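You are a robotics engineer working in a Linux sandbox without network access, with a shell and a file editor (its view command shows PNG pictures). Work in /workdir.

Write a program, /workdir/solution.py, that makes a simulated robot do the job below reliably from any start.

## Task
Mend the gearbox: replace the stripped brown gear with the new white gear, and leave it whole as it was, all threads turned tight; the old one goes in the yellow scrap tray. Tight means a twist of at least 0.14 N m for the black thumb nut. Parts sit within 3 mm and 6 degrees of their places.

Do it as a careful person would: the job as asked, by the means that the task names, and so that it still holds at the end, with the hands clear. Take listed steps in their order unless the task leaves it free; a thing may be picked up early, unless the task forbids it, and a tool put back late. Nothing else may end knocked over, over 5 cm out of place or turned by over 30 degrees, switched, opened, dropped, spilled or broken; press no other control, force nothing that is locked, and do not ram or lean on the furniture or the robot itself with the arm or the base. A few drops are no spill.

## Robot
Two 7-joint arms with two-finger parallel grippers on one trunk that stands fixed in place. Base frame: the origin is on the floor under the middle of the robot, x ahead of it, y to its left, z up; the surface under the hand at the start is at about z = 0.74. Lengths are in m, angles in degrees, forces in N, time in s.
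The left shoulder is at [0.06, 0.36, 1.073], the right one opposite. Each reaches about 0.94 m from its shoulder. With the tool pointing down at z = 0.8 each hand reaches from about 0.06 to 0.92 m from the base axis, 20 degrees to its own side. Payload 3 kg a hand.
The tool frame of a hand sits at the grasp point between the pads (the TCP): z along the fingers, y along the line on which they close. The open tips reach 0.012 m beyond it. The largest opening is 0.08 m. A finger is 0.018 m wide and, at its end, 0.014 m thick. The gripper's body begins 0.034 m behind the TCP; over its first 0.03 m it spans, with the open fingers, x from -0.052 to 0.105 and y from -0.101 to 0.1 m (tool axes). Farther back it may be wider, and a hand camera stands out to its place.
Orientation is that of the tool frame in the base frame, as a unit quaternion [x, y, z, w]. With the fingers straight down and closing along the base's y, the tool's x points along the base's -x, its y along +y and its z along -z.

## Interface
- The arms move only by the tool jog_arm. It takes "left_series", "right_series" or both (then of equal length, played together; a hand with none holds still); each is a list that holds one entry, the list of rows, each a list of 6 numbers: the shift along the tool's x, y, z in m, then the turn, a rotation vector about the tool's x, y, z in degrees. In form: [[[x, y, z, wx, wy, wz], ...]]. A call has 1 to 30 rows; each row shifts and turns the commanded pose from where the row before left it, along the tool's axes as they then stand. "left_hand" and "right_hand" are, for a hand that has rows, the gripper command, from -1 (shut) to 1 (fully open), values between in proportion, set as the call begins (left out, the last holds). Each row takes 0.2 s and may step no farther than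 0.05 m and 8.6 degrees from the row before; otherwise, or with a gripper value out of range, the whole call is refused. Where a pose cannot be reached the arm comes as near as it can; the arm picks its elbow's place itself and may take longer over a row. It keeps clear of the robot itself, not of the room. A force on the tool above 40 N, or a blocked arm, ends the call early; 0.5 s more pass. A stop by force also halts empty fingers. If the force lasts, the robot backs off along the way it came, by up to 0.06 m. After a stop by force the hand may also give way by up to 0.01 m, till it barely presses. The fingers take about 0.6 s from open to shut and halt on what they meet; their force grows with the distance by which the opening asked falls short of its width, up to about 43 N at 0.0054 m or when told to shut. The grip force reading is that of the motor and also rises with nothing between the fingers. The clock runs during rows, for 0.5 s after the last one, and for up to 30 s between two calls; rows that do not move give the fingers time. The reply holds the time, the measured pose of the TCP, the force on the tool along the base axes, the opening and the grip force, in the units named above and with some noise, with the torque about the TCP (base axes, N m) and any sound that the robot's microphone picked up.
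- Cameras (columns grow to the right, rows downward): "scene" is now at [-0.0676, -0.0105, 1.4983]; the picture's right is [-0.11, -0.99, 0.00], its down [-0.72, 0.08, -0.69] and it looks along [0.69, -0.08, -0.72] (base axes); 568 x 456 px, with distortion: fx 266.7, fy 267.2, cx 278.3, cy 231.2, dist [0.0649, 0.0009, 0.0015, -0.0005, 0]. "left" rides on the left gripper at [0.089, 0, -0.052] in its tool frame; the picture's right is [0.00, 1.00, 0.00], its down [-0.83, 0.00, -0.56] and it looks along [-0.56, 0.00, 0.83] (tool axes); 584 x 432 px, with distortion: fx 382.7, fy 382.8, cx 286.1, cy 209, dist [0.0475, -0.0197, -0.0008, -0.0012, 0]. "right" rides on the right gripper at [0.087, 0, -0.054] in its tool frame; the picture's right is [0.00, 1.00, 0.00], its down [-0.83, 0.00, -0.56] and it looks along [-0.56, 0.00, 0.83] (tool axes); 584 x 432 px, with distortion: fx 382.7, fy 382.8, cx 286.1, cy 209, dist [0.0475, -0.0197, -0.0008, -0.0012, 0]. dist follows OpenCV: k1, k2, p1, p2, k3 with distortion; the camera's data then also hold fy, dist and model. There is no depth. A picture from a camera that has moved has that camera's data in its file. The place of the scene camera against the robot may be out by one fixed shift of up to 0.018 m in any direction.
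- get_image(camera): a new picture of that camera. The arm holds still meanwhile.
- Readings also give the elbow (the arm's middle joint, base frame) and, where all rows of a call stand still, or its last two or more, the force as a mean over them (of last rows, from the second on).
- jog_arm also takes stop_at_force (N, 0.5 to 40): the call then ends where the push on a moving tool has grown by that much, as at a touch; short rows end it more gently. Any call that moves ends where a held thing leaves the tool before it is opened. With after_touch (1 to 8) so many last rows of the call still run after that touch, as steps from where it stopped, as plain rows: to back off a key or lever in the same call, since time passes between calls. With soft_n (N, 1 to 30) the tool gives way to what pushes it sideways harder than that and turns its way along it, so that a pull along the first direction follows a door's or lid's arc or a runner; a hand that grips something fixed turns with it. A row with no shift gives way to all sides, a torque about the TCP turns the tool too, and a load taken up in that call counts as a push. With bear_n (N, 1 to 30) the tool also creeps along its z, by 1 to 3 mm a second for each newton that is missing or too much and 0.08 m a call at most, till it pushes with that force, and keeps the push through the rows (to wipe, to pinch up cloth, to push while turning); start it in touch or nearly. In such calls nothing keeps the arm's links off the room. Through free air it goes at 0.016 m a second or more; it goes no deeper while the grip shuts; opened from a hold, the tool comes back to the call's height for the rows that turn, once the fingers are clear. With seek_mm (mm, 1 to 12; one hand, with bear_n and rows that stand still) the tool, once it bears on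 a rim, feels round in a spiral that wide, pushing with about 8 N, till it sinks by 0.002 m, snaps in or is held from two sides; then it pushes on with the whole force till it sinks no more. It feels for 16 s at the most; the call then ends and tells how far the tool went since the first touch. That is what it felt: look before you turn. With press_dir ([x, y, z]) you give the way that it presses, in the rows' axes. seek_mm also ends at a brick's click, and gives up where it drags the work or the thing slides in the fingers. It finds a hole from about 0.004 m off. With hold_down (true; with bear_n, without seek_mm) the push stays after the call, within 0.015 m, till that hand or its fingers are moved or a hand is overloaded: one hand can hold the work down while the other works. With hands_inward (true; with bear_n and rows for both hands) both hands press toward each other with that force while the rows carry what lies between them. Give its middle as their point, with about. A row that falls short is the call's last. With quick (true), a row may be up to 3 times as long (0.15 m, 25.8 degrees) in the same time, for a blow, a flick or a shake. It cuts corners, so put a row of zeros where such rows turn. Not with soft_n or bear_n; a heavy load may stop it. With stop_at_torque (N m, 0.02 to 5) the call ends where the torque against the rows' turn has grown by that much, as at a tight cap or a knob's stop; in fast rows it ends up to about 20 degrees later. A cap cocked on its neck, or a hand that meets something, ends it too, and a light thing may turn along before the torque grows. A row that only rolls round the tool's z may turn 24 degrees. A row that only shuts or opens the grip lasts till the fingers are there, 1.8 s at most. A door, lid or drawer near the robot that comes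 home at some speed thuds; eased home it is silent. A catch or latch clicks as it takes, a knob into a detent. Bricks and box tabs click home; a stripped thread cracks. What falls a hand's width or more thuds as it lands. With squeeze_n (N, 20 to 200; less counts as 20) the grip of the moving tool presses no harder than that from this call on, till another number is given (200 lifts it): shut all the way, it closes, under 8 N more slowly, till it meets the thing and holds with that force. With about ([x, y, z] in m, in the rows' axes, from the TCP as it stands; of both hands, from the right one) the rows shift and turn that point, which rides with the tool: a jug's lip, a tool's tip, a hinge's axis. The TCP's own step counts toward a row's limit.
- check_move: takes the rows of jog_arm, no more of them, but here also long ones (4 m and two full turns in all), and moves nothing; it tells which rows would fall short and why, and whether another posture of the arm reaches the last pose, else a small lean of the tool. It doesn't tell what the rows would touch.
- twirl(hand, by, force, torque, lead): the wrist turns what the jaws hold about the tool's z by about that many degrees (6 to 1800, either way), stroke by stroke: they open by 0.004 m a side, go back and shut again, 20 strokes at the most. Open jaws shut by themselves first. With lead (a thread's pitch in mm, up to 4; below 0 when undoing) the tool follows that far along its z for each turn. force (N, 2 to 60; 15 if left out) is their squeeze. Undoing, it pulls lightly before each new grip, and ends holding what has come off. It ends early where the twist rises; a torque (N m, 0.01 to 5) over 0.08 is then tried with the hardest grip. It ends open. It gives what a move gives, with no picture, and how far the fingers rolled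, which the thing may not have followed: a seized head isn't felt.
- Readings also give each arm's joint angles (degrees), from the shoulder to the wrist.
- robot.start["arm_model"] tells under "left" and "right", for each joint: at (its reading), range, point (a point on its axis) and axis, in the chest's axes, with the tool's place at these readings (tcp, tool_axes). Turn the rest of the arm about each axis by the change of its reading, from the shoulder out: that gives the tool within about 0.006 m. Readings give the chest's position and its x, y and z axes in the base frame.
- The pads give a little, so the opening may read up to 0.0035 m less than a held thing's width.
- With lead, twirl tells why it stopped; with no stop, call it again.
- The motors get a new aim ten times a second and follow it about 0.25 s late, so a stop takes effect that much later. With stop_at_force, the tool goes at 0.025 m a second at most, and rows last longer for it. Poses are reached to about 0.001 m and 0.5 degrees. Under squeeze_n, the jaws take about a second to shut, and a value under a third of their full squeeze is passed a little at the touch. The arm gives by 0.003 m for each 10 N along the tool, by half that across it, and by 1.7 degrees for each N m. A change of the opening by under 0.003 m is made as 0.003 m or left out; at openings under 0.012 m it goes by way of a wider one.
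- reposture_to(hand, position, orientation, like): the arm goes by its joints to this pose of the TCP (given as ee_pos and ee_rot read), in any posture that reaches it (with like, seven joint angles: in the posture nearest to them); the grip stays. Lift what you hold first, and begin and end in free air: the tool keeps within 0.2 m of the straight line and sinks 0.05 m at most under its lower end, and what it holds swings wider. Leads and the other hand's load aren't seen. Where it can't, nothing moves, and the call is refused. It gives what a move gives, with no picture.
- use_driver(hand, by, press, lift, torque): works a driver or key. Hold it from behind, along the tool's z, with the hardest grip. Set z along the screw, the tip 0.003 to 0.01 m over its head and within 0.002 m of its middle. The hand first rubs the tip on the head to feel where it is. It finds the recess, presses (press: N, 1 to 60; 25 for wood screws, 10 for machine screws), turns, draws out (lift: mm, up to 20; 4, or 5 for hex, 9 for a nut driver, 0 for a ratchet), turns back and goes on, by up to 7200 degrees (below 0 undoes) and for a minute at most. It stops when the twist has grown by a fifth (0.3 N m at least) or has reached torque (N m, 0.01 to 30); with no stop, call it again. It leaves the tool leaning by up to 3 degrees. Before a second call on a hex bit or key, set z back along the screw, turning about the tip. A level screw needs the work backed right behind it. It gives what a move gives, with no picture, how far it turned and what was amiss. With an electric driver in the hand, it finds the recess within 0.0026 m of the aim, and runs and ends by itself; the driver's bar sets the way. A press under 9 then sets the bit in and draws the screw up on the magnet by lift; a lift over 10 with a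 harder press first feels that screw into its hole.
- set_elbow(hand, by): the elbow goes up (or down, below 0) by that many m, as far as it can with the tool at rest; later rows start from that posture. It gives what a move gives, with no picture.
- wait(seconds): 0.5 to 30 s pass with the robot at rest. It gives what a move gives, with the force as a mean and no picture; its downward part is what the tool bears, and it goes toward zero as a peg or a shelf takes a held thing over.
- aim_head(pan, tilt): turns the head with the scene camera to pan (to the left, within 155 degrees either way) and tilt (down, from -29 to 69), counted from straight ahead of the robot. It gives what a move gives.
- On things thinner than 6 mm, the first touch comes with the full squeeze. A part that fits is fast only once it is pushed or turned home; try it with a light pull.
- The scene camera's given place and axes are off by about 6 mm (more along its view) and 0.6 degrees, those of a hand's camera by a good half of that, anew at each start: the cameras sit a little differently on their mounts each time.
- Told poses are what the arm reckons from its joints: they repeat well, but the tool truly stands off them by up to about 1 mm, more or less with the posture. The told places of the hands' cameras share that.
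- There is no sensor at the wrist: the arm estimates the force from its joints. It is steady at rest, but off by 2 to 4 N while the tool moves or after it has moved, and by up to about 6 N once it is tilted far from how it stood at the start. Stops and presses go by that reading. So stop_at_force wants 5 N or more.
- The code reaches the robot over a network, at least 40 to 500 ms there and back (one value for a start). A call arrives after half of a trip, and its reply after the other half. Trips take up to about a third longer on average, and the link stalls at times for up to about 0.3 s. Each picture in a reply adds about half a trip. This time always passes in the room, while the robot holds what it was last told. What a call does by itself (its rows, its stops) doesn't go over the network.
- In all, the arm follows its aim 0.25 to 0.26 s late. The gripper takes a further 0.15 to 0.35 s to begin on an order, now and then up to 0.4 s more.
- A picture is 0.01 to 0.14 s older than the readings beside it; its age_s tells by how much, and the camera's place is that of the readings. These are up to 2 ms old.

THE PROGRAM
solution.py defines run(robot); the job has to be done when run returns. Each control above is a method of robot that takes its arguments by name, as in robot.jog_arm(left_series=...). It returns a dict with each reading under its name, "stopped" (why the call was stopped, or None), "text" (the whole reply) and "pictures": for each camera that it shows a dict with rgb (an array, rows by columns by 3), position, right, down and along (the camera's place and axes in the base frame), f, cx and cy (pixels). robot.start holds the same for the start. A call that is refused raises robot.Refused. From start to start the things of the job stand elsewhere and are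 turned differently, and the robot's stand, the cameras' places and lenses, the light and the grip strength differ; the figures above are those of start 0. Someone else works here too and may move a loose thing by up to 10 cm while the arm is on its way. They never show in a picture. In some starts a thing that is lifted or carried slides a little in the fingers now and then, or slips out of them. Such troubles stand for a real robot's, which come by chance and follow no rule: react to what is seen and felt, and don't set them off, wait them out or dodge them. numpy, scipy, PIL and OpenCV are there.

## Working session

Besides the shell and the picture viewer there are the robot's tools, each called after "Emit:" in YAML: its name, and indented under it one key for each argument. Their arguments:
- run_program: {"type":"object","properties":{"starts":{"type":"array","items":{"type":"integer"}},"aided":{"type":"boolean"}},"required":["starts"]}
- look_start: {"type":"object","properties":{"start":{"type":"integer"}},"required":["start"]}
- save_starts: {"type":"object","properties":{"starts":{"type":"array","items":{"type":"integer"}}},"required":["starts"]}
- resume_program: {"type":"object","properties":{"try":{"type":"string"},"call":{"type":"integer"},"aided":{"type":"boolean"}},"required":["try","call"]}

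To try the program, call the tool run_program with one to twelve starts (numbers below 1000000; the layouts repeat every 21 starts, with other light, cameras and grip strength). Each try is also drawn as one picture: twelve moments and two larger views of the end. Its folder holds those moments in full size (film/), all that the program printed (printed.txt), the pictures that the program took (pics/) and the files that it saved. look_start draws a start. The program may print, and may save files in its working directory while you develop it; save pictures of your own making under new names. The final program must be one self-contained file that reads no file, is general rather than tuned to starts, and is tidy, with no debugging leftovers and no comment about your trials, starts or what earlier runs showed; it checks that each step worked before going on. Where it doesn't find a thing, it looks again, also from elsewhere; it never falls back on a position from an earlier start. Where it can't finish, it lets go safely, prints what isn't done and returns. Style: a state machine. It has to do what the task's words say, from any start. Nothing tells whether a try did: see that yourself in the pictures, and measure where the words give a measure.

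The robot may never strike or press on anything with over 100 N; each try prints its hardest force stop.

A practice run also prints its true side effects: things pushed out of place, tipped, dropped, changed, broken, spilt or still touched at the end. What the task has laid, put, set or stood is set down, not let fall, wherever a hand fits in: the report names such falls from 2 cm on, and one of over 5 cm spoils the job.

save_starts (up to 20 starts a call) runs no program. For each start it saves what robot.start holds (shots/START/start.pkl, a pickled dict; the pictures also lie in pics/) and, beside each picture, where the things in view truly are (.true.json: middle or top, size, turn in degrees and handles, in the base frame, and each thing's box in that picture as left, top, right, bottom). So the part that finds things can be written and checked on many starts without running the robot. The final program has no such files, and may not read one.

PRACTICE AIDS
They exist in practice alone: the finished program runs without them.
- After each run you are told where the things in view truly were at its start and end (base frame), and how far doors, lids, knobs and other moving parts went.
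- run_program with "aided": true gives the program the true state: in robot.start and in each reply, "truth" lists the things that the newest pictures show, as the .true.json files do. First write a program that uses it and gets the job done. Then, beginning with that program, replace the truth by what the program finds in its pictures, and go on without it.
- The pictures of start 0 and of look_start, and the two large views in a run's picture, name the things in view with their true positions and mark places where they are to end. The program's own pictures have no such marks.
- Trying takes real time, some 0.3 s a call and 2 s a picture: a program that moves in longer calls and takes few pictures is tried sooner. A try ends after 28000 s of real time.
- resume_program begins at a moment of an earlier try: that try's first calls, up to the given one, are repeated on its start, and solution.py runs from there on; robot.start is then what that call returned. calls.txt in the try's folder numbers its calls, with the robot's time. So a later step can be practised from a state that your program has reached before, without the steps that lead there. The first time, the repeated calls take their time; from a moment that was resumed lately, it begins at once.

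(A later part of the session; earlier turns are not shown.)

```bash
cd /workdir && ls -la src dev runs && cat src/1_geometry.py
```

```text
dev:
total 120
drwxr-xr-x 2 agent agent 4096 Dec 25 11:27 .
drwxr-xr-x 9 agent agent 4096 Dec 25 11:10 ..
-rw-r--r-- 1 agent agent 3413 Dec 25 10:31 base.py
-rw-r--r-- 1 agent agent 3993 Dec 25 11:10 data1.py
-rw-r--r-- 1 agent agent  655 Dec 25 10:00 ex1.py
-rw-r--r-- 1 agent agent  899 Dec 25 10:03 ex2.py
-rw-r--r-- 1 agent agent 1433 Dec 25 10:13 ex3.py
-rw-r--r-- 1 agent agent 3086 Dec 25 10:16 ex4.py
-rw-r--r-- 1 agent agent 3098 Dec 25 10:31 ex5.py
-rw-r--r-- 1 agent agent 2598 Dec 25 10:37 ex6.py
-rw-r--r-- 1 agent agent 1640 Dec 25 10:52 ex7.py
-rw-r--r-- 1 agent agent 1851 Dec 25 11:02 g.pkl
-rw-r--r-- 1 agent agent  878 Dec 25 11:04 lay.py
-rw-r--r-- 1 agent agent 7011 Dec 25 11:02 meas.py
-rw-r--r-- 1 agent agent 2587 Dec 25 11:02 meas2.py
-rw-r--r-- 1 agent agent 2372 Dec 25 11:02 meas3.py
-rw-r--r-- 1 agent agent 4069 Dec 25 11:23 mounts.pkl
-rw-r--r-- 1 agent agent 2008 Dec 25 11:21 off.py
-rw-r--r-- 1 agent agent 1010 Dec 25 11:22 t1.py
-rw-r--r-- 1 agent agent 3521 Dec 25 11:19 t2.py
-rw-r--r-- 1 agent agent  992 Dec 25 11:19 t3.py
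-rw-r--r-- 1 agent agent  886 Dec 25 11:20 t4.py
-rw-r--r-- 1 agent agent 1303 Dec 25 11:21 t5.py
-rw-r--r-- 1 agent agent  633 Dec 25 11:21 t6.py
-rw-r--r-- 1 agent agent 3153 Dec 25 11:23 t7.py
-rw-r--r-- 1 agent agent  826 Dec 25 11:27 t8.py
-rw-r--r-- 1 agent agent 4296 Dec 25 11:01 v1.py
-rw-r--r-- 1 agent agent 2088 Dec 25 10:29 vt.py

runs:
total 64
drwxr-xr-x 16 agent agent 4096 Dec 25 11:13 .
drwxr-xr-x  9 agent agent 4096 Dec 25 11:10 ..
drwxr-xr-x  3 agent agent 4096 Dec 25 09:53 002_start1
drwxr-xr-x  4 agent agent 4096 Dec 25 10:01 004_start0
drwxr-xr-x  4 agent agent 4096 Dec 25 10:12 005_start0
drwxr-xr-x  4 agent agent 4096 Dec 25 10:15 006_start0
drwxr-xr-x  4 agent agent 4096 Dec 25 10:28 007_start0
drwxr-xr-x  4 agent agent 4096 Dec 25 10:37 008_start0
drwxr-xr-x  4 agent agent 4096 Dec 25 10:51 009_start0
drwxr-xr-x  4 agent agent 4096 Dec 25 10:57 010_start0
drwxr-xr-x  4 agent agent 4096 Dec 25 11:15 011_start10
drwxr-xr-x  4 agent agent 4096 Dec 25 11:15 011_start12
drwxr-xr-x  4 agent agent 4096 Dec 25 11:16 011_start2
drwxr-xr-x  4 agent agent 4096 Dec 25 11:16 011_start3
drwxr-xr-x  4 agent agent 4096 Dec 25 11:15 011_start4
drwxr-xr-x  4 agent agent 4096 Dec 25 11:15 011_start7

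src:
total 56
drwxr-xr-x 2 agent agent  4096 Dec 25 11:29 .
drwxr-xr-x 9 agent agent  4096 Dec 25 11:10 ..
-rw-r--r-- 1 agent agent 10958 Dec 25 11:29 1_geometry.py
-rw-r--r-- 1 agent agent 16021 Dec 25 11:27 2_vision.py
-rw-r--r-- 1 agent agent  5696 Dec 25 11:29 3_hand.py
-rw-r--r-- 1 agent agent  8792 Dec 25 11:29 4_bench.py
"""Mend the gearbox: swap the stripped brown gear for the new white one and close the box again.

The hand cameras find each part by its colours and then measure it by fitting its outline.
A state machine takes the box apart, scraps the old gear and builds the box up again; every
step looks before it acts and checks its outcome, and a step that fails is begun anew.

Poses are 4 x 4 matrices in the base frame, lengths are in m and angles in degrees.
"""
from collections import Counter, namedtuple
from enum import Enum, auto
from functools import cached_property, lru_cache
from itertools import product

import cv2
import numpy as np
from scipy.spatial import ConvexHull
from scipy.spatial.transform import Rotation

MM = 0.001
TABLE = 0.74


# ---------------------------------------------------------------------------- poses

def shift(x=0.0, y=0.0, z=0.0):
    pose = np.eye(4)
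    pose[:3, 3] = x, y, z
    return pose


def turn(x=0.0, y=0.0, z=0.0):
    pose = np.eye(4)
    pose[:3, :3] = cv2.Rodrigues(np.radians([x, y, z]))[0]
    return pose


def nudge(step):
    """The pose for a small step given as three shifts in mm and three turns in degrees."""
    return shift(*np.multiply(step[:3], MM)) @ turn(*step[3:])


def inverse(pose):
    return np.linalg.inv(pose)


def apply(pose, points):
    return np.asarray(points) @ pose[:3, :3].T + pose[:3, 3]


def raised(pose, height):
    return shift(z=height) @ pose


def rotation_vector(pose):
    return Rotation.from_matrix(pose[:3, :3]).as_rotvec(degrees=True)


def heading(pose):
    """How far the y axis of a pose is turned about the vertical."""
    return np.degrees(np.arctan2(-pose[0, 1], pose[1, 1]))


def tilt(pose):
    return np.degrees(np.arccos(np.clip(pose[2, 2], -1, 1)))


def wrap(angle, period=360.0):
    return (angle + period / 2) % period - period / 2


def apart(first, second):
    """The level distance between two poses."""
    return np.linalg.norm(first[:2, 3] - second[:2, 3])


def upright(pose, z):
    return shift(pose[0, 3], pose[1, 3], z) @ turn(z=heading(pose))


# ---------------------------------------------------------------------------- shapes, drawn in mm

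def ring(radius, z, count=24, at=(0, 0)):
    angles = np.arange(count) * 2 * np.pi / count
    return np.c_[at[0] + radius * np.cos(angles), at[1] + radius * np.sin(angles), np.full(count, z)]


def rectangle(x0, x1, y0, y1, z):
    return np.array([[x0, y0, z], [x1, y0, z], [x1, y1, z], [x0, y1, z]], float)


def mesh(xs, ys, z):
    return np.array([[x, y, z] for x, y in product(xs, ys)], float)


def prism(top, bottom):
    return np.vstack([top, np.c_[top[:, :2], np.full(len(top), bottom)]])


def trace(corners, counts=1, closed=True):
    """Points along the sides of a polygon; each row holds a point and the direction there."""
    corners = np.asarray(corners, float)
    sides = list(zip(corners, np.roll(corners, -1, axis=0)))[:None if closed else -1]
    return np.array([np.r_[a + (b - a) * (k + 0.5) / count, (b - a) / np.linalg.norm(b - a)]
                     for (a, b), count in zip(sides, np.resize(counts, len(sides)))
                     for k in range(count)])


def circle(radius, z, count=32, at=(0, 0)):
    return trace(ring(radius / np.cos(np.pi / count), z, count, at))


def toothed(count, tip, root, z, bottom=None):
    """The rim of a gear's upper face; with bottom, also the tips of the teeth on its lower face."""
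    angles = (np.arange(count)[:, None] + [-0.35, -0.18, 0.18, 0.35]).ravel() * 2 * np.pi / count
    radii = np.tile([root, tip, tip, root], count)
    rim = trace(np.c_[radii * np.cos(angles), radii * np.sin(angles), np.full(len(angles), z)])
    return rim if bottom is None else np.vstack([rim, rim[1::4] + [0, 0, bottom - z, 0, 0, 0]])


class Solid:
    """A convex body."""

    def __init__(self, corners):
        self.corners = np.asarray(corners) * MM
        self.planes = np.unique(ConvexHull(self.corners).equations.round(7), axis=0)

    def distance(self, points):
        """About how far the nearest of the points is from the body; below 0 if it is inside."""
        return (points @ self.planes[:, :3].T + self.planes[:, 3]).max(axis=1).min()

    def hides(self, points, eye):
        near = points @ self.planes[:, :3].T + self.planes[:, 3] + 0.3 * MM
        far = eye @ self.planes[:, :3].T + self.planes[:, 3] + 0.3 * MM
        share = near / np.where(near == far, 1e-12, near - far)
        enters = np.where((near > 0) & (far <= 0), share, 0).max(axis=1)
        leaves = np.where((near <= 0) & (far > 0), share, 1).min(axis=1)
        return (enters < leaves) & ~((near > 0) & (far > 0)).any(axis=1)


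class Shape:
    """The looks of a thing, about the middle of its foot.

    lines are its sharp edges and rods its round bodies (two ends and a radius), of which the
    flanks show. solids are opaque, panes clear. patches name the colour that level sets of points
    have (weight above 0) or lack (below 0). It looks the same after a turn by period.
    """

    def __init__(self, lines, solids, patches, rods=(), panes=(), period=360.0, is_round=False):
        self.lines = np.vstack(lines) * [MM, MM, MM, 1, 1, 1]
        self.rods = [(np.multiply(a, MM), np.multiply(b, MM), radius * MM) for a, b, radius in rods]
        self.solids = [Solid(corners) for corners in solids]
        self.bodies = self.solids + [Solid(corners) for corners in panes]
        self.corners = np.vstack([body.corners for body in self.bodies])
        self.patches = [(colour, weight, points * MM) for colour, weight, points in patches]
        self.period, self.is_round = period, is_round

    def outline(self, eye):
        rows = [self.lines]
        for a, b, radius in self.rods:
            length = np.linalg.norm(b - a)
            axis = (b - a) / length
            towards = eye - a - axis * ((eye - a) @ axis)
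            lead = radius / np.linalg.norm(towards)
            towards /= np.linalg.norm(towards)
            count = max(3, int(length / (2 * MM)))
            spine = a + (np.arange(count)[:, None] + 0.5) / count * (b - a)
            for side in (-1, 1):
                out = lead * towards + side * np.sqrt(1 - lead ** 2) * np.cross(axis, towards)
                rows.append(np.c_[spine + radius * out, np.tile(axis, (count, 1))])
        return np.vstack(rows)


STUD_Y, SHAFT_Y = -43.0, 31.0


def gearbox_shape():
    """The fixed parts; the origin lies on the table under the green gear's shaft."""
    plate = rectangle(-31.4, 31.4, -60.1, 74.3, 11.7)
    tabs = [rectangle(-10.7, 10.7, y0, y1, 2.9)[[0, 3, 2, 1]] for y0, y1 in ((-60, -76.7), (74.3, 90.7))]
    posts = [ring(4.57, 38, 6, (25, -21)), ring(5.55, 38, 6, (-21, 65))]
    motor = [[x, 59 + y, 18 + z] for x in (27, 60) for y, z, _ in ring(11.7, 0, 16)]
    return Shape(
        lines=[trace(plate, [20, 40])] + [trace(tab, 8, False) for tab in tabs] + [trace(top, 3) for top in posts],
        rods=[((29, 59, 18), (58, 59, 18), 11.85), ((0, STUD_Y, 39), (0, STUD_Y, 52), 2.95)]
        + [((0, y, 16), (0, y, 39), 2.45) for y in (0, SHAFT_Y)],
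        solids=[prism(plate, 0), motor, prism(ring(6, 38, 6, (0, STUD_Y)), 12), prism(ring(2.9, 54, 12, (0, STUD_Y)), 12)]
        + [prism(top, 12) for top in posts] + [prism(tab, 0) for tab in tabs]
        + [prism(ring(2.4, 43, 12, (0, y)), 12) for y in (0, SHAFT_Y)],
        patches=[("red", 1, mesh((42, 48, 54), (54, 59, 64), 27)),
                 ("green", 1, ring(17, 29, 16)),
                 ("black", 0.5, mesh((-9, 0, 9), (13, 18), 59)),
                 ("black", 0.5, ring(7, 57, 8, (0, STUD_Y))),
                 ("wood", -1, mesh((-26, 26), np.arange(-54, 70, 12), 12)),
                 ("wood", 0.5, mesh((-48,), np.arange(-54, 70, 12), 0))])


def green_shape():
    return Shape(
        lines=[toothed(48, 24.9, 22.9, 15, 9), circle(7, 23), circle(7, 0)],
        rods=[((0, 0, 16), (0, 0, 22), 7)],
        solids=[prism(ring(23.2, 15), 9), prism(ring(7, 23), 0)],
        patches=[("green", 2, ring(16, 15, 16)), ("green", -1, ring(33, 15, 24))],
        period=360 / 48, is_round=True)


def small_gear_shape(colour):
    return Shape(
        lines=[toothed(44, 23.0, 20.9, 6.3, 0), circle(6.5, 22.6), circle(2.57, 22.6, 16)],
        rods=[((0, 0, 17.5), (0, 0, 22), 6.5)],
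        solids=[prism(ring(21.2, 6.3), 0), prism(ring(7.8, 16.5), 6), prism(ring(6.5, 22.6), 6)],
        patches=[(colour, 2, ring(18, 6.3, 24)), (colour, -1.5, ring(30, 6.3, 24))],
        period=360 / 44, is_round=True)


def cover_shape():
    pane = rectangle(-28.1, 28.1, -57.1, 72, 5)
    top, base = rectangle(-14.3, 14.3, 8.8, 22.4, 20.5), rectangle(-14.5, 14.5, 8.8, 22.4, 5.9)
    return Shape(
        lines=[trace(pane, [12, 24]), trace(pane * [1, 1, 0], [12, 24]), trace(top, [10, 6]), trace(base, [14, 8])]
        + [trace([corner + [0, 0, 2], corner + [0, 0, 13]], 6, False) for corner in base],
        solids=[np.vstack([top, base])], panes=[prism(pane, 0)],
        patches=[("black", 2, mesh((-10, -5, 0, 5, 10), (12.5, 18.5), 20)),
                 ("black", -1, mesh((-24, -12, 0, 12, 24), (-8, 39), 5))])


def nut_shape():
    return Shape(
        lines=[circle(10.6, 13.3, 40), circle(10.75, 5.9, 40), circle(3.2, 14, 16), circle(6.4, 0, 24)],
        rods=[((0, 0, 6.5), (0, 0, 12.8), 10.8)],
        solids=[prism(ring(10.6, 13.3), 5.9), prism(ring(6.4, 6), 0)],
        patches=[("black", 2, ring(7, 12, 12)), ("black", -1, ring(23, 7, 24))],
        period=0.0, is_round=True)


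def tray_shape():
    rim = rectangle(-55, 55, -45, 45, 22)
    return Shape(
        lines=[trace(rim, [22, 18])], solids=[], panes=[prism(rim, 0)],
        patches=[("yellow", 2, trace(rectangle(-49, 49, -39, 39, 18), [8, 6])[:, :3]),
                 ("yellow", -1, trace(rectangle(-64, 64, -54, 54, 14), [8, 6])[:, :3])],
        period=180.0)


SHAPES = {"gearbox": gearbox_shape(), "green gear": green_shape(), "brown gear": small_gear_shape("brown"),
          "white gear": small_gear_shape("white"), "cover": cover_shape(), "nut": nut_shape(), "tray": tray_shape()}

SEATS = {"green gear": shift(z=14 * MM), "brown gear": shift(y=SHAFT_Y * MM, z=14 * MM),
         "white gear": shift(y=SHAFT_Y * MM, z=14 * MM), "cover": shift(z=38 * MM),
         "nut": shift(y=STUD_Y * MM, z=43 * MM)}


def finger_solids(opening):
    """The two fingers in the tool frame."""
    profile = [(-1, 13), (15, 13), (-1, -10), (28, -12), (10, -40), (45, -40)]
    return [Solid([[x, side * (opening / 2 / MM + y), z] for x in (-10, 10) for y, z in profile]) for side in (-1, 1)]


def finger_lines(opening):
    """The sharp edges on the camera's side of the fingertips, in the tool frame."""
    edges = [((9.35, -3), (9.35, 7)), ((14.2, -3), (14.2, 7)), ((1.5, 9.05), (8, 9.05))]
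    rows = [trace([[9, side * (opening / 2 / MM + y), z] for y, z in edge], 8, False) for edge in edges for side in (-1, 1)]
    return np.vstack(rows) * [MM, MM, MM, 1, 1, 1]
```

```bash
cd /workdir && cat src/2_vision.py
```

```text
# ---------------------------------------------------------------------------- pictures

CELL = 2 * MM
GRID_X, GRID_Y = np.arange(0.35, 1.05, CELL), np.arange(-0.65, 0.65, CELL)
GRID = np.stack(np.meshgrid(GRID_X, GRID_Y, indexing="ij"), axis=-1)

# Ranges of lightness, redness and blueness: natural logarithms, counted from the table's wood.
COLOURS = {"wood": ((-0.9, 9), (-0.07, 0.15), (-0.2, 0.08)),
           "white": ((-0.45, 9), (-0.2, -0.07), (0.08, 0.3)),
           "black": ((-9, -0.7), (-0.22, 0.0), (0.03, 0.4)),
           "green": ((-9, 9), (-9, -0.25), (-0.3, 0.25)),
           "brown": ((-1.2, 9), (-0.05, 0.15), (-0.43, -0.15)),
           "yellow": ((-9, 9), (-0.05, 0.3), (-9, -0.38)),
           "red": ((-9, 9), (0.3, 9), (-0.1, 9))}


def cells(points):
    """The rows and columns of the table's grid under these points."""
    index = np.round((points[..., :2] - GRID[0, 0]) / CELL).astype(int)
    return np.clip(index[..., 0], 0, len(GRID_X) - 1), np.clip(index[..., 1], 0, len(GRID_Y) - 1)


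def sample(image, pixels, outside=0.0):
    return cv2.remap(image, pixels.astype(np.float32), None, cv2.INTER_LINEAR, borderValue=outside)


def crossing(by_column, by_row, level, nx, ny):
    """The colour gradient across an edge with the normal nx, ny, and how clear an edge that makes."""
    across = np.linalg.norm(by_column * nx + by_row * ny, axis=-1)
    along = np.linalg.norm(by_column * ny - by_row * nx, axis=-1)
    return across, np.maximum(across - 0.7 * along, 0) / level


def told_pose(picture):
    """Where the camera that took a picture is said to be."""
    pose = shift(*picture["position"])
    axes = np.array([picture["right"], picture["down"], picture["along"]]).T
    pose[:3, :3] = Rotation.from_matrix(axes).as_matrix()
    return pose


class View:
    """A picture from a hand's camera, with the pose and the opening of that hand."""

    def __init__(self, picture, hand):
        self.rgb = picture["rgb"].astype(np.float32)
        self.focal = np.array([picture["f"], picture.get("fy", picture["f"])])
        self.centre = np.array([picture["cx"], picture["cy"]])
        self.distortion = np.array(picture.get("dist", np.zeros(5)))
        self.hand, self.told, self.opening = hand, told_pose(picture), hand.opening
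        self.tool = self.told @ inverse(hand.camera_place)
        self.fingers = finger_solids(hand.opening)

    @property
    def camera(self):
        return self.told @ self.hand.mount

    @property
    def eye(self):
        return self.camera[:3, 3]

    def pixels(self, points, camera=None):
        seen = apply(inverse(self.camera if camera is None else camera), points)
        depth = np.maximum(seen[..., 2], 0.01)
        x, y = seen[..., 0] / depth, seen[..., 1] / depth
        k1, k2, p1, p2, k3 = self.distortion
        r2 = np.minimum(x * x + y * y, 2.5)
        radial = 1 + r2 * (k1 + r2 * (k2 + r2 * k3))
        bent = [x * radial + 2 * p1 * x * y + p2 * (r2 + 2 * x * x),
                y * radial + 2 * p2 * x * y + p1 * (r2 + 2 * y * y)]
        return np.stack(bent, axis=-1) * self.focal + self.centre

    def shows(self, points, scene):
        """Which of the points lie in the picture, hidden neither by the fingers nor by the scene."""
        pixels = self.pixels(points)
        shown = ((pixels > 4) & (pixels < np.array(self.rgb.shape[1::-1]) - 5)).all(axis=1)
        blockers = [(self.tool, self.fingers)] + [(pose, SHAPES[name].solids) for name, pose in scene.items()]
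        for pose, solids in blockers:
            local, eye = apply(inverse(pose), points), apply(inverse(pose), self.eye)
            for solid in solids:
                shown &= ~solid.hides(local, eye)
        return shown

    def uncovered(self, scene):
        """A mask of the pixels that show neither the fingers nor a thing of the scene."""
        mask = np.ones(self.rgb.shape[:2], np.uint8)
        blockers = [(self.tool, self.fingers)] + [(pose, SHAPES[name].bodies) for name, pose in scene.items()]
        for pose, solids in blockers:
            for solid in solids:
                corners = np.clip(self.pixels(apply(pose, solid.corners)), -5000, 5000)
                cv2.fillConvexPoly(mask, cv2.convexHull(corners.astype(np.int32)), 0)
        return cv2.erode(mask, np.ones((7, 7), np.uint8)).astype(np.float32)

    def from_above(self, image, z):
        """An image laid out on the table's grid, as if all that it shows were at height z."""
        return sample(image, self.pixels(np.dstack([GRID, np.full(GRID.shape[:2], z)])))

    @cached_property
    def slopes(self):
        """The colour gradients along columns and along rows, and the brightness about each pixel."""
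        smooth = cv2.GaussianBlur(self.rgb, (0, 0), 0.8)
        level = cv2.GaussianBlur(smooth.mean(axis=2), (0, 0), 1.5) + 15
        return cv2.Scharr(smooth, -1, 1, 0) / 32, cv2.Scharr(smooth, -1, 0, 1) / 32, level

    @cached_property
    def edge_map(self):
        """For each pixel and each of eight normals: from 0 to 1, how clear an edge lies there."""
        angles = np.arange(8) * np.pi / 8
        clearness = np.dstack([crossing(*self.slopes, np.cos(a), np.sin(a))[1] for a in angles.astype(np.float32)])
        return clearness / (clearness + 0.03)

    def nearest_edges(self, pixels, normals, reach):
        """How far along each normal the best edge within reach lies, and how much it counts."""
        steps = np.arange(-reach - 0.5, reach + 0.6, 0.5)
        probes = (pixels[:, None] + normals[:, None] * steps[:, None]).astype(np.float32)
        slopes = [cv2.remap(slope, probes, None, cv2.INTER_CUBIC, borderMode=cv2.BORDER_REPLICATE) for slope in self.slopes]
        across, clearness = crossing(*slopes, normals[:, None, :1], normals[:, None, 1:])
        peaks = (across[:, 1:-1] >= across[:, :-2]) & (across[:, 1:-1] > across[:, 2:])
        scores = peaks * np.sqrt(clearness[:, 1:-1]) * np.exp(-(steps[1:-1] / reach) ** 2)
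        rows, best = np.arange(len(pixels)), scores.argmax(axis=1) + 1
        before, top, after = (across[rows, best + k] for k in (-1, 0, 1))
        offsets = steps[best] + 0.25 * np.clip((before - after) / np.minimum(before - 2 * top + after, -1e-6), -1, 1)
        return offsets, np.clip((clearness[rows, best] - 0.012) / 0.05, 0, 1) * (scores.max(axis=1) > 0)

    @cached_property
    def tones(self):
        """Lightness, redness and blueness of each pixel, on a log scale, against the table's wood."""
        logs = np.log(cv2.GaussianBlur(self.rgb, (0, 0), 0.8) + 10)
        tones = np.dstack([logs[..., 1], logs[..., 0] - logs[..., 1], logs[..., 2] - logs[..., 1]])
        light, red, blue = tones[::2, ::2].reshape(-1, 3).T
        woody = (red > 0.04) & (red < 0.4) & (blue < -0.08) & (blue > -0.55) & (light > 4.2)
        wood = np.median(np.c_[light, red, blue][woody], axis=0) if woody.any() else np.array([5.3, 0.17, -0.25])
        return cv2.split(tones - wood.astype(np.float32))

    def colour(self, name):
        """For each pixel, from 0 to 1, how well it matches a colour."""
        match = np.ones(self.rgb.shape[:2], np.float32)
        for tone, (low, high), softness in zip(self.tones, COLOURS[name], (0.12, 0.025, 0.025)):
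            match *= np.clip(0.5 + np.minimum(tone - low, high - tone) / (2 * softness), 0, 1)
        return match


# ---------------------------------------------------------------------------- finding by colours

def spot(view, name, others, z=TABLE, count=3):
    """Where the view shows the colours of a thing that stands at height z: poses with scores, best first."""
    shape, uncovered = SHAPES[name], view.uncovered(others)
    border = int(0.1 / CELL)
    layers = [np.pad(view.from_above((2 * view.colour(colour) - 1) * uncovered, z + points[0, 2]), border)
              for colour, _, points in shape.patches]
    total = sum(abs(weight) for _, weight, _ in shape.patches)

    def scores(angle, row, column, height, width):
        result = np.zeros((height, width), np.float32)
        for layer, (_, weight, points) in zip(layers, shape.patches):
            corners = np.round(apply(turn(z=angle), points)[:, :2] / CELL).astype(int) + [border + row, border + column]
            result += weight / total / len(points) * sum(layer[i:i + height, j:j + width] for i, j in corners)
        return result

    angles = [0.0] if shape.is_round else np.arange(0, shape.period, 10.0)
    maps = np.array([scores(angle, 0, 0, *GRID.shape[:2]) for angle in angles])
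    best, found = cv2.GaussianBlur(maps.max(axis=0), (0, 0), 1.5), []
    for _ in range(count):
        row, column = np.unravel_index(best.argmax(), best.shape)
        near = [0.0] if shape.is_round else angles[maps[:, row, column].argmax()] + np.arange(-14, 15, 2)
        fits = np.array([scores(angle, row, column, 1, 1)[0, 0] for angle in near])
        angle = np.mean(np.compress(fits >= fits.max() - 0.03, near))
        found.append((shift(*GRID[row, column], z) @ turn(z=angle), float(fits.max())))
        cv2.circle(best, (int(column), int(row)), int(0.025 / CELL), -1.0, -1)
    return sorted(found, key=lambda item: -item[1])


def has_colour(view, scene, name):
    """Whether a thing of the scene shows its main colour where it should."""
    colour, _, points = SHAPES[name].patches[0]
    points = apply(scene[name], points)
    points = points[view.shows(points, {key: pose for key, pose in scene.items() if key != name})]
    return len(points) > 0 and sample(view.colour(colour), view.pixels(points)[None]).mean() > 0.45


# ---------------------------------------------------------------------------- measuring by outlines

def least_squares(misses, weights, spread, tolerance, guess=None):
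    """The values that best remove the misses, outliers aside, and are likely within that spread of zero."""
    spread = np.maximum(spread, 1e-4)
    values = guess = np.zeros(len(spread)) if guess is None else guess
    start = misses(guess)
    slopes = np.array([(misses(guess + 0.01 * unit) - start) / 0.01 for unit in np.eye(len(spread))]).T
    start = start - slopes @ guess
    for _ in range(6):
        trusted = slopes.T * weights / (1 + ((start + slopes @ values) / tolerance) ** 2)
        values = np.linalg.solve(trusted @ slopes + np.diag(1 / spread ** 2), -trusted @ start)
    return values


class Outline:
    """Edge points and their directions, in a frame with that pose, to be laid over a view."""

    def __init__(self, view, pose, rows):
        self.view, self.pose, self.points, self.directions = view, pose, rows[:, :3], rows[:, 3:]
        self.normals = self.targets = self.weights = None
        self.quality = 0.0

    @classmethod
    def of(cls, view, scene, names):
        """What shows of some things that move as one, in the frame of the first; None if too little."""
        pose, rows = scene[names[0]], []
        for name in names:
            local = SHAPES[name].outline(apply(inverse(scene[name]), view.eye))
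            relative = inverse(pose) @ scene[name]
            rows.append(np.c_[apply(relative, local[:, :3]), local[:, 3:] @ relative[:3, :3].T])
        rows = np.vstack(rows)
        rows = rows[view.shows(apply(pose, rows[:, :3]), scene)]
        return cls(view, pose, rows) if len(rows) >= 25 else None

    def project(self, pose):
        pixels = self.view.pixels(apply(pose, self.points))
        along = self.view.pixels(apply(pose, self.points + 1e-5 * self.directions)) - pixels
        return pixels, along[:, ::-1] * [-1, 1] / np.linalg.norm(along, axis=1, keepdims=True)

    def search(self, moves, turns):
        """The pose that lies best on edges, of those that one of the moves and one of the turns give."""
        best, best_score = self.pose, 0.0
        some = slice(None, None, 1 + len(self.points) // 400)
        for turned in (self.pose @ turn(z=angle) for angle in turns):
            normals = self.project(turned)[1][some]
            bins = np.round(np.arctan2(normals[:, 1], normals[:, 0]) * 8 / np.pi).astype(int) % 8
            pixels = self.view.pixels(apply(turned, self.points[some]) + moves[:, None]).round().astype(int)
            pixels = np.clip(pixels, 0, np.array(self.view.rgb.shape[1::-1]) - 1)
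            scores = self.view.edge_map[pixels[..., 1], pixels[..., 0], bins].mean(axis=1)
            if scores.max() > best_score:
                best, best_score = shift(*moves[scores.argmax()]) @ turned, scores.max()
        return best

    def match(self, reach):
        """Pair each point with the edge beside it."""
        pixels, self.normals = self.project(self.pose)
        offsets, self.weights = self.view.nearest_edges(pixels, self.normals, reach)
        self.targets = pixels + self.normals * offsets[:, None]
        self.quality = np.mean((self.weights > 0.1) & (np.abs(offsets) < 0.8))

    def misses(self, pose, camera=None):
        return ((self.view.pixels(apply(pose, self.points), camera) - self.targets) * self.normals).sum(axis=1)


def moved(scene, names, pose):
    """The scene with the first of these things at a new pose and the others carried along."""
    change = pose @ inverse(scene[names[0]])
    return {name: change @ old if name in names else old for name, old in scene.items()}


def lattice(*spans):
    """All the moves that some spans give; a span is a direction, a reach and a step, in mm."""
    axes = [np.arange(-round(reach / step), round(reach / step) + 1)[:, None] * step * MM * np.asarray(direction)
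            / np.linalg.norm(direction) for direction, reach, step in spans]
    return np.array([sum(parts) for parts in product(*axes)])


def level_moves(reach, step):
    return ((1, 0, 0), reach, step), ((0, 1, 0), reach, step)


def measure(view, scene, names, spread, moves, turns=None):
    """Search for the things' outline among the moves and turns, then fit it; None if too little shows."""
    outline = Outline.of(view, scene, names)
    if outline is None:
        return None
    if turns is None:
        shape = SHAPES[names[0]]
        turns = np.unique(np.arange(-3, 3) * shape.period / 6) if shape.is_round else np.arange(-3, 3.1, 1)
    found, step = outline.search(moves, turns), np.zeros(6)
    for reach in (3.0, 2.0, 2.0, 1.5):
        outline = Outline.of(view, moved(scene, names, found @ nudge(step)), names)
        if outline is None:
            return None
        outline.match(reach)
        step = least_squares(lambda guess: outline.misses(found @ nudge(guess)),
                             outline.weights, spread, max(0.4, reach / 4), step)
    outline.pose = found @ nudge(step)
    outline.match(1.5)
    return outline


def calibrate(hand, outlines, gearbox):
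    """Work out how the hand's camera sits on its mount; return where the gearbox stands for this hand.

    The outlines are those of the gearbox from several attitudes. Once they have given a first
    answer, the fingertips in the same views sharpen it.
    """
    gearbox = upright(gearbox, TABLE)
    spread = np.r_[[4, 4, 4, 0.4, 0.4, 0.4], [20, 20, 3, 0.1, 0.1, 5], ([0.3] * 3 + [0.08] * 3) * len(outlines)]
    values, fingertips = np.zeros(len(spread)), []

    def misses(guess):
        mount, box = nudge(guess[:6]), gearbox @ nudge(guess[6:12])
        return np.concatenate(
            [seen.misses(box @ nudge(play), seen.view.told @ mount) for seen, play in zip(outlines, guess[12:].reshape(-1, 6))]
            + [tips.misses(tips.pose, tips.view.told @ mount) for tips in fingertips])

    for tolerance, reach in ((20.0, None), (1.0, None), (2.0, 7.0), (0.5, 3.0), (0.4, 1.5)):
        if reach:
            fingertips = [Outline(seen.view, seen.view.tool, finger_lines(seen.view.opening)) for seen in outlines]
            for tips in fingertips:
                tips.match(reach)
        weights = np.concatenate([outline.weights for outline in outlines + fingertips])
        values = least_squares(misses, weights, spread, tolerance, values)
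        hand.mount = nudge(values[:6])
    return gearbox @ nudge(values[6:12])
```

```bash
cd /workdir && cat src/3_hand.py src/4_bench.py
```

```text
# ---------------------------------------------------------------------------- the hands

DOWN = turn(y=180)
STILL = [0.0] * 6
FINGER_LENGTH = 12 * MM             # from the TCP to the tips
WRIST_BACK, WRIST_ASIDE = 0.2069, 0.088
ARM_LENGTH = 0.7194                 # from the shoulder to the wrist, with the elbow at its stop
WRIST_TURN = 110.0                  # how far a hand may head away from the line to its shoulder
FAST, GENTLE, GUARDED, CREEP = 0.045, 0.03, 0.005, 0.002     # m a row


class Setback(Exception):
    """A step has not worked out, and may be begun anew."""


class Hand:
    """One arm with its gripper and its camera."""

    def __init__(self, robot, side):
        self.robot, self.side, self.sign = robot, side, 1 if side == "left" else -1
        self.shoulder = np.add(robot.start["chest position"], robot.start["arm_model"][side]["point"][0])
        self.rest = shift(0.42, 0.46 * self.sign, 1.05) @ DOWN
        self.pose, self.opening, self.wrist = np.eye(4), 0.0, 0.0
        self.read(robot.start)
        self.camera_place = inverse(self.pose) @ told_pose(robot.start["pictures"][side])
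        self.mount, self.calibrated = np.eye(4), False
        self.load, self.hold = None, np.eye(4)      # what it holds, and that thing's pose in the tool frame

    def read(self, reply):
        self.pose = shift(*reply[f"{self.side}_ee_pos"])
        self.pose[:3, :3] = Rotation.from_quat(reply[f"{self.side}_ee_rot"]).as_matrix()
        self.opening = reply[f"{self.side}_width"]
        self.wrist = reply[f"{self.side}_joint angles"][6]
        return reply

    def bearing(self, pose):
        """The heading of the line from the shoulder to a pose."""
        x, y = pose[:2, 3] - self.shoulder[:2]
        return np.degrees(np.arctan2(y, x))

    def reach_left(self, tool):
        """How much farther the arm could stretch with the tool at that pose."""
        outward = np.r_[tool[:2, 3] - self.shoulder[:2], 0.0]
        outward -= tool[:3, 2] * (outward @ tool[:3, 2])
        wrist = tool[:3, 3] - WRIST_BACK * tool[:3, 2] - WRIST_ASIDE * outward / np.linalg.norm(outward)
        return ARM_LENGTH - np.linalg.norm(wrist - self.shoulder)

    def within_reach(self, tool):
        """The pose, drawn towards the shoulder as far as the arm needs."""
        while self.reach_left(tool) < 0.015 and apart(tool, shift(*self.shoulder)) > 0.4:
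            tool = shift(*apply(turn(z=self.bearing(tool)), [-0.005, 0, 0])) @ tool
        return tool

    def rows(self, legs):
        """The rows that lead through some legs, each a pose and a pace, turning the way the wrist can."""
        wound = self.bearing(self.pose) + self.sign * self.wrist
        poses, wound = [self.pose], wound + wrap(heading(self.pose) - wound)
        for goal, pace in legs:
            start, final = poses[-1], self.bearing(goal) + wrap(heading(goal) - self.bearing(goal))
            if abs(wrap(final - wound)) < 20:
                final = wound + wrap(final - wound)
            unwound = turn(z=-wound) @ start
            lean = rotation_vector(inverse(unwound) @ turn(z=-final) @ goal)
            way = goal[:3, 3] - start[:3, 3]
            count = int(np.ceil(max(np.linalg.norm(way) / pace, (abs(final - wound) + np.linalg.norm(lean)) / 8.3, 1)))
            for share in np.arange(1, count + 1) / count:
                pose = turn(z=wound + share * (final - wound)) @ unwound @ turn(*share * lean)
                pose[:3, 3] = start[:3, 3] + share * way
                poses.append(pose)
            wound = final
        steps = [inverse(a) @ b for a, b in zip(poses, poses[1:])]
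        return [np.r_[step[:3, 3], rotation_vector(step)].tolist() for step in steps]

    def jog(self, rows, opening=None, **options):
        """Play the rows; return whether all of them were played."""
        if opening is not None:
            options[f"{self.side}_hand"] = float(np.clip(opening / 0.04 - 1, -1, 1))
        for first in range(0, len(rows), 30):
            reply = self.read(self.robot.jog_arm(**{f"{self.side}_series": [rows[first:first + 30]]}, **options))
            if self.load and self.opening < PARTS[self.load].width - 4 * MM:
                raise Setback(f"the {self.load} has slipped out of the fingers")
            if reply["stopped"] or "out of reach" in reply["text"]:
                return False
        return True

    def travel(self, goal, opening=None):
        """Go through free air, first up if the hand is low."""
        pace = GENTLE if self.load else FAST
        for _ in range(3):
            climb = min(goal[2, 3], TABLE + 0.085) - self.pose[2, 3]
            legs = [(raised(self.pose, climb), GENTLE)] if climb > 0.01 else []
            self.jog(self.rows(legs + [(goal, pace)]) + [STILL], opening)
            if np.linalg.norm(self.pose[:3, 3] - goal[:3, 3]) < 0.01 and abs(wrap(heading(self.pose) - heading(goal))) < 5:
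                return
        raise Setback(f"the {self.side} hand does not get where it should")

    def feel(self, *legs, force=8.0):
        """Move through the legs till the tool meets something."""
        return self.jog(self.rows(legs), stop_at_force=force)

    def set_fingers(self, opening):
        self.jog([STILL] * 3, opening)

    def look(self):
        view = View(self.robot.get_image(camera=self.side)["pictures"][self.side], self)
        self.pose = view.tool
        return view

    def twirl(self, **options):
        """Turn what stands between the fingers; return why that stopped, and how far the fingers rolled."""
        reply = self.read(self.robot.twirl(hand=self.side, **options))
        return reply["stopped"] or "", reply.get("fingers rolled", 0.0)

# ---------------------------------------------------------------------------- what is known of the table

# How a part is taken: its width at the grip, the opening to come with, and the height of the
# fingertips over its foot. pin is the height over the table at which it meets its shaft or stud,
# home the height at which its foot comes to rest there.
Part = namedtuple("Part", "width opening tips pin home")
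PARTS = {"nut": Part(20.4 * MM, 32 * MM, 3 * MM, 54 * MM, 49 * MM),
         "cover": Part(14.2 * MM, 30 * MM, 8 * MM, 54 * MM, 38 * MM),
         "green gear": Part(13.3 * MM, 24 * MM, 16.2 * MM, 43 * MM, 14 * MM),
         "brown gear": Part(12.3 * MM, 24 * MM, 11 * MM, 43 * MM, 14 * MM),
         "white gear": Part(12.3 * MM, 24 * MM, 11 * MM, 43 * MM, 14 * MM)}

TRAY_FLOOR = 4 * MM
LEANS = (0, 6, 12, 18)
GRIPPER_BODY = Solid(prism(rectangle(-52, 105, -101, 101, -34), -90))
BODY_POINTS = mesh(np.linspace(-52, 105, 9), np.linspace(-101, 101, 11), -34) * MM
UNFIT = 100.0           # a cost at which a pose must not be used


def grip_on(name, angle, lean):
    """The tool's pose on a part, in the part's frame; a lean about the jaws' line lengthens the reach."""
    tips = PARTS[name].tips + 9 * MM * abs(np.sin(np.radians(lean)))
    return shift(z=tips) @ turn(z=angle) @ DOWN @ turn(y=-lean) @ shift(z=-FINGER_LENGTH)


@lru_cache
def hand_bodies(opening):
    """The open fingers and the gripper's body as solids, and points all over their lower parts."""
    profile = [(0, 12), (14.5, 12), (14.5, 4), (15, -4), (22, -12), (0, -12), (0, -34), (32, -34)]
    fingers = [Solid([[x, side * (opening / 2 / MM + y), z] for x in (-9, 0, 9) for y, z in part])
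               for side in (-1, 1) for part in (profile[:4] + [(0, -4), (7, 12)], profile[3:])]
    return fingers + [GRIPPER_BODY], np.vstack([finger.corners for finger in fingers] + [BODY_POINTS])


class Bench:
    """Where the things stand, which of them are fitted in the gearbox, and where the table is bare."""

    def __init__(self):
        self.scene, self.fitted = {}, ["brown gear", "green gear", "cover", "nut"]
        self.bare = np.zeros(GRID.shape[:2], bool)
        self.clutter = np.zeros(GRID.shape[:2], bool)

    def seat(self, name):
        return self.scene["gearbox"] @ SEATS[name]

    def without(self, *names):
        return {name: pose for name, pose in self.scene.items() if name not in names}

    def place_gearbox(self, pose):
        if "gearbox" in self.scene:
            self.scene = moved(self.scene, ["gearbox"] + self.fitted, pose)
        else:
            self.scene.update({"gearbox": pose}, **{name: pose @ SEATS[name] for name in self.fitted})

    def gearbox_parts(self):
        """The things whose outlines tell where the gearbox is."""
        return ["gearbox"] + [name for name in ("cover", "nut") if name in self.fitted]

    def on_gearbox(self, name):
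        plate = SHAPES["gearbox"].solids[0]
        corners = apply(inverse(self.scene["gearbox"]) @ self.scene[name], SHAPES[name].corners)
        return plate.distance(corners * [1, 1, 0] + [0, 0, 5 * MM]) < 5 * MM or plate.distance(corners.mean(axis=0)[None] * [1, 1, 0]) <= 0

    def in_tray(self, name):
        x, y, z = (inverse(self.scene["tray"]) @ self.scene[name])[:3, 3]
        return abs(x) < 35 * MM and abs(y) < 25 * MM and z < 10 * MM

    def map_table(self, view):
        """Note where the view shows bare wood, and where things that are not known."""
        seen = view.from_above(view.uncovered(self.scene), TABLE) > 0.99
        seen &= np.linalg.norm(GRID - view.eye[:2], axis=-1) < 2 * (view.eye[2] - TABLE)
        wood = cv2.blur(view.from_above(view.colour("wood"), TABLE), (3, 3)) > 0.4
        self.bare[seen], self.clutter[seen] = wood[seen], ~wood[seen]

    def room(self, name):
        """For each cell of the table, the distance to the nearest thing other than this one, or to the edge."""
        free = self.bare.astype(np.uint8)
        for other, pose in self.without(name).items():
            rows, columns = cells(apply(pose, SHAPES[other].corners))
            cv2.fillConvexPoly(free, cv2.convexHull(np.c_[columns, rows].astype(np.int32)), 0)
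        return cv2.distanceTransform(free, cv2.DIST_L2, 5) * CELL

    def clearance(self, tool, opening, ignored):
        """The smallest gap between an open hand at that pose and the table or the known things on it."""
        solids, points = hand_bodies(opening)
        gap = apply(tool, points)[:, 2].min() - TABLE + 4 * MM
        for name, pose in self.without(*ignored).items():
            if apart(pose, tool) < 0.26:
                relative = inverse(pose) @ tool
                theirs, ours = apply(inverse(relative), SHAPES[name].corners), apply(relative, points)
                gap = min([gap] + [solid.distance(theirs) for solid in solids]
                          + [body.distance(ours) for body in SHAPES[name].bodies])
        return gap

    def cost(self, hand, tool, name, ignored=()):
        """How awkward it is for the hand to take or leave a part with its tool at that pose."""
        reach, aside = hand.reach_left(tool), abs(wrap(heading(tool) - hand.bearing(tool)))
        if reach < -0.002 or aside > WRIST_TURN:
            return 2 * UNFIT
        gap = self.clearance(tool, PARTS[name].opening, (name, *ignored))
        points = apply(tool, hand_bodies(PARTS[name].opening)[1])
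        crowding = np.mean(self.clutter[cells(points)] * np.clip((TABLE + 0.065 - points[:, 2]) / 0.015, 0, 2))
        return (UNFIT * (gap < 1.5 * MM) + 0.6 * max(0.0, 7 - gap / MM) + 0.2 * max(0.0, 25 - reach / MM)
                + 20 * crowding + 0.01 * aside + 0.2 * (180 - tilt(tool)))

    def best_pose(self, hand, name, target, hold, ignored=()):
        """The cheapest way to leave a part, held like that, at the target: the cost and the part's pose.

        A round part may be turned about its axis by whole teeth.
        """
        shape = SHAPES[name]
        if not shape.is_round:
            return self.cost(hand, target @ inverse(hold), name, ignored), target
        spins = np.arange(-180, 180, 15.0)
        if shape.period:
            spins = np.round(spins / shape.period) * shape.period
        habit = 0.03 if name == "green gear" else 0.002
        poses = [target @ turn(z=spin) for spin in spins]
        costs = [self.cost(hand, pose @ inverse(hold), name, ignored) + habit * abs(spin) for pose, spin in zip(poses, spins)]
        return min(costs), poses[int(np.argmin(costs))]

    def best_grip(self, hand, name, target=None, ignored=(), leans=LEANS):
        """The cheapest grip on a part where it stands, with regard to its target: the cost and the grip."""
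        source, is_round = self.scene[name], SHAPES[name].is_round
        angles = hand.bearing(source) - heading(source) + np.arange(-100, 101, 10) if is_round else (0, 180)
        best = np.inf, None
        for lean in leans:
            grips = [grip_on(name, angle, lean) for angle in angles]
            costs = np.array([self.cost(hand, source @ grip, name, ignored) for grip in grips])
            for index in np.argsort(costs)[:4]:
                if costs[index] < min(best[0], 2 * UNFIT):
                    later = 0.0 if target is None else self.best_pose(hand, name, target, inverse(grips[index]), ignored)[0]
                    best = min(best, (costs[index] + later, grips[index]), key=lambda item: item[0])
        return best

    def free_spot(self, hand, also=None):
        """A bare place for what the hand holds, which the hand named by also can reach too; or None."""
        name, carried = hand.load, upright(hand.pose @ hand.hold, TABLE)
        if not SHAPES[name].is_round:
            carried = upright(self.seat(name), TABLE)
        footprint = apply(turn(z=heading(carried)), SHAPES[name].corners[::3 if SHAPES[name].is_round else 1])
        footprint = np.vstack([footprint * share for share in np.linspace(0, 1, 5)])
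        places = GRID[::5, ::5][self.bare[::5, ::5]]
        room = self.room(name)[cells(places[:, None] + footprint[:, :2])].min(axis=1)
        costs = (np.linalg.norm(places - self.scene["gearbox"][:2, 3], axis=1) * 10
                 + 100 * np.maximum(0.04 - room, 0) + UNFIT * (room < 0.018))
        for user in (hand, also or hand):
            span = np.linalg.norm(places - user.shoulder[:2], axis=1)
            costs += 60 * np.maximum(span - 0.73, 0) + UNFIT * (span > 0.79)
        best = UNFIT, None
        for index in np.argsort(costs)[:60:2]:
            if costs[index] < best[0]:
                cost, pose = self.best_pose(hand, name, shift(*places[index] - carried[:2, 3]) @ carried, hand.hold)
                best = min(best, (costs[index] + cost, pose), key=lambda item: item[0])
        return best[1]
```

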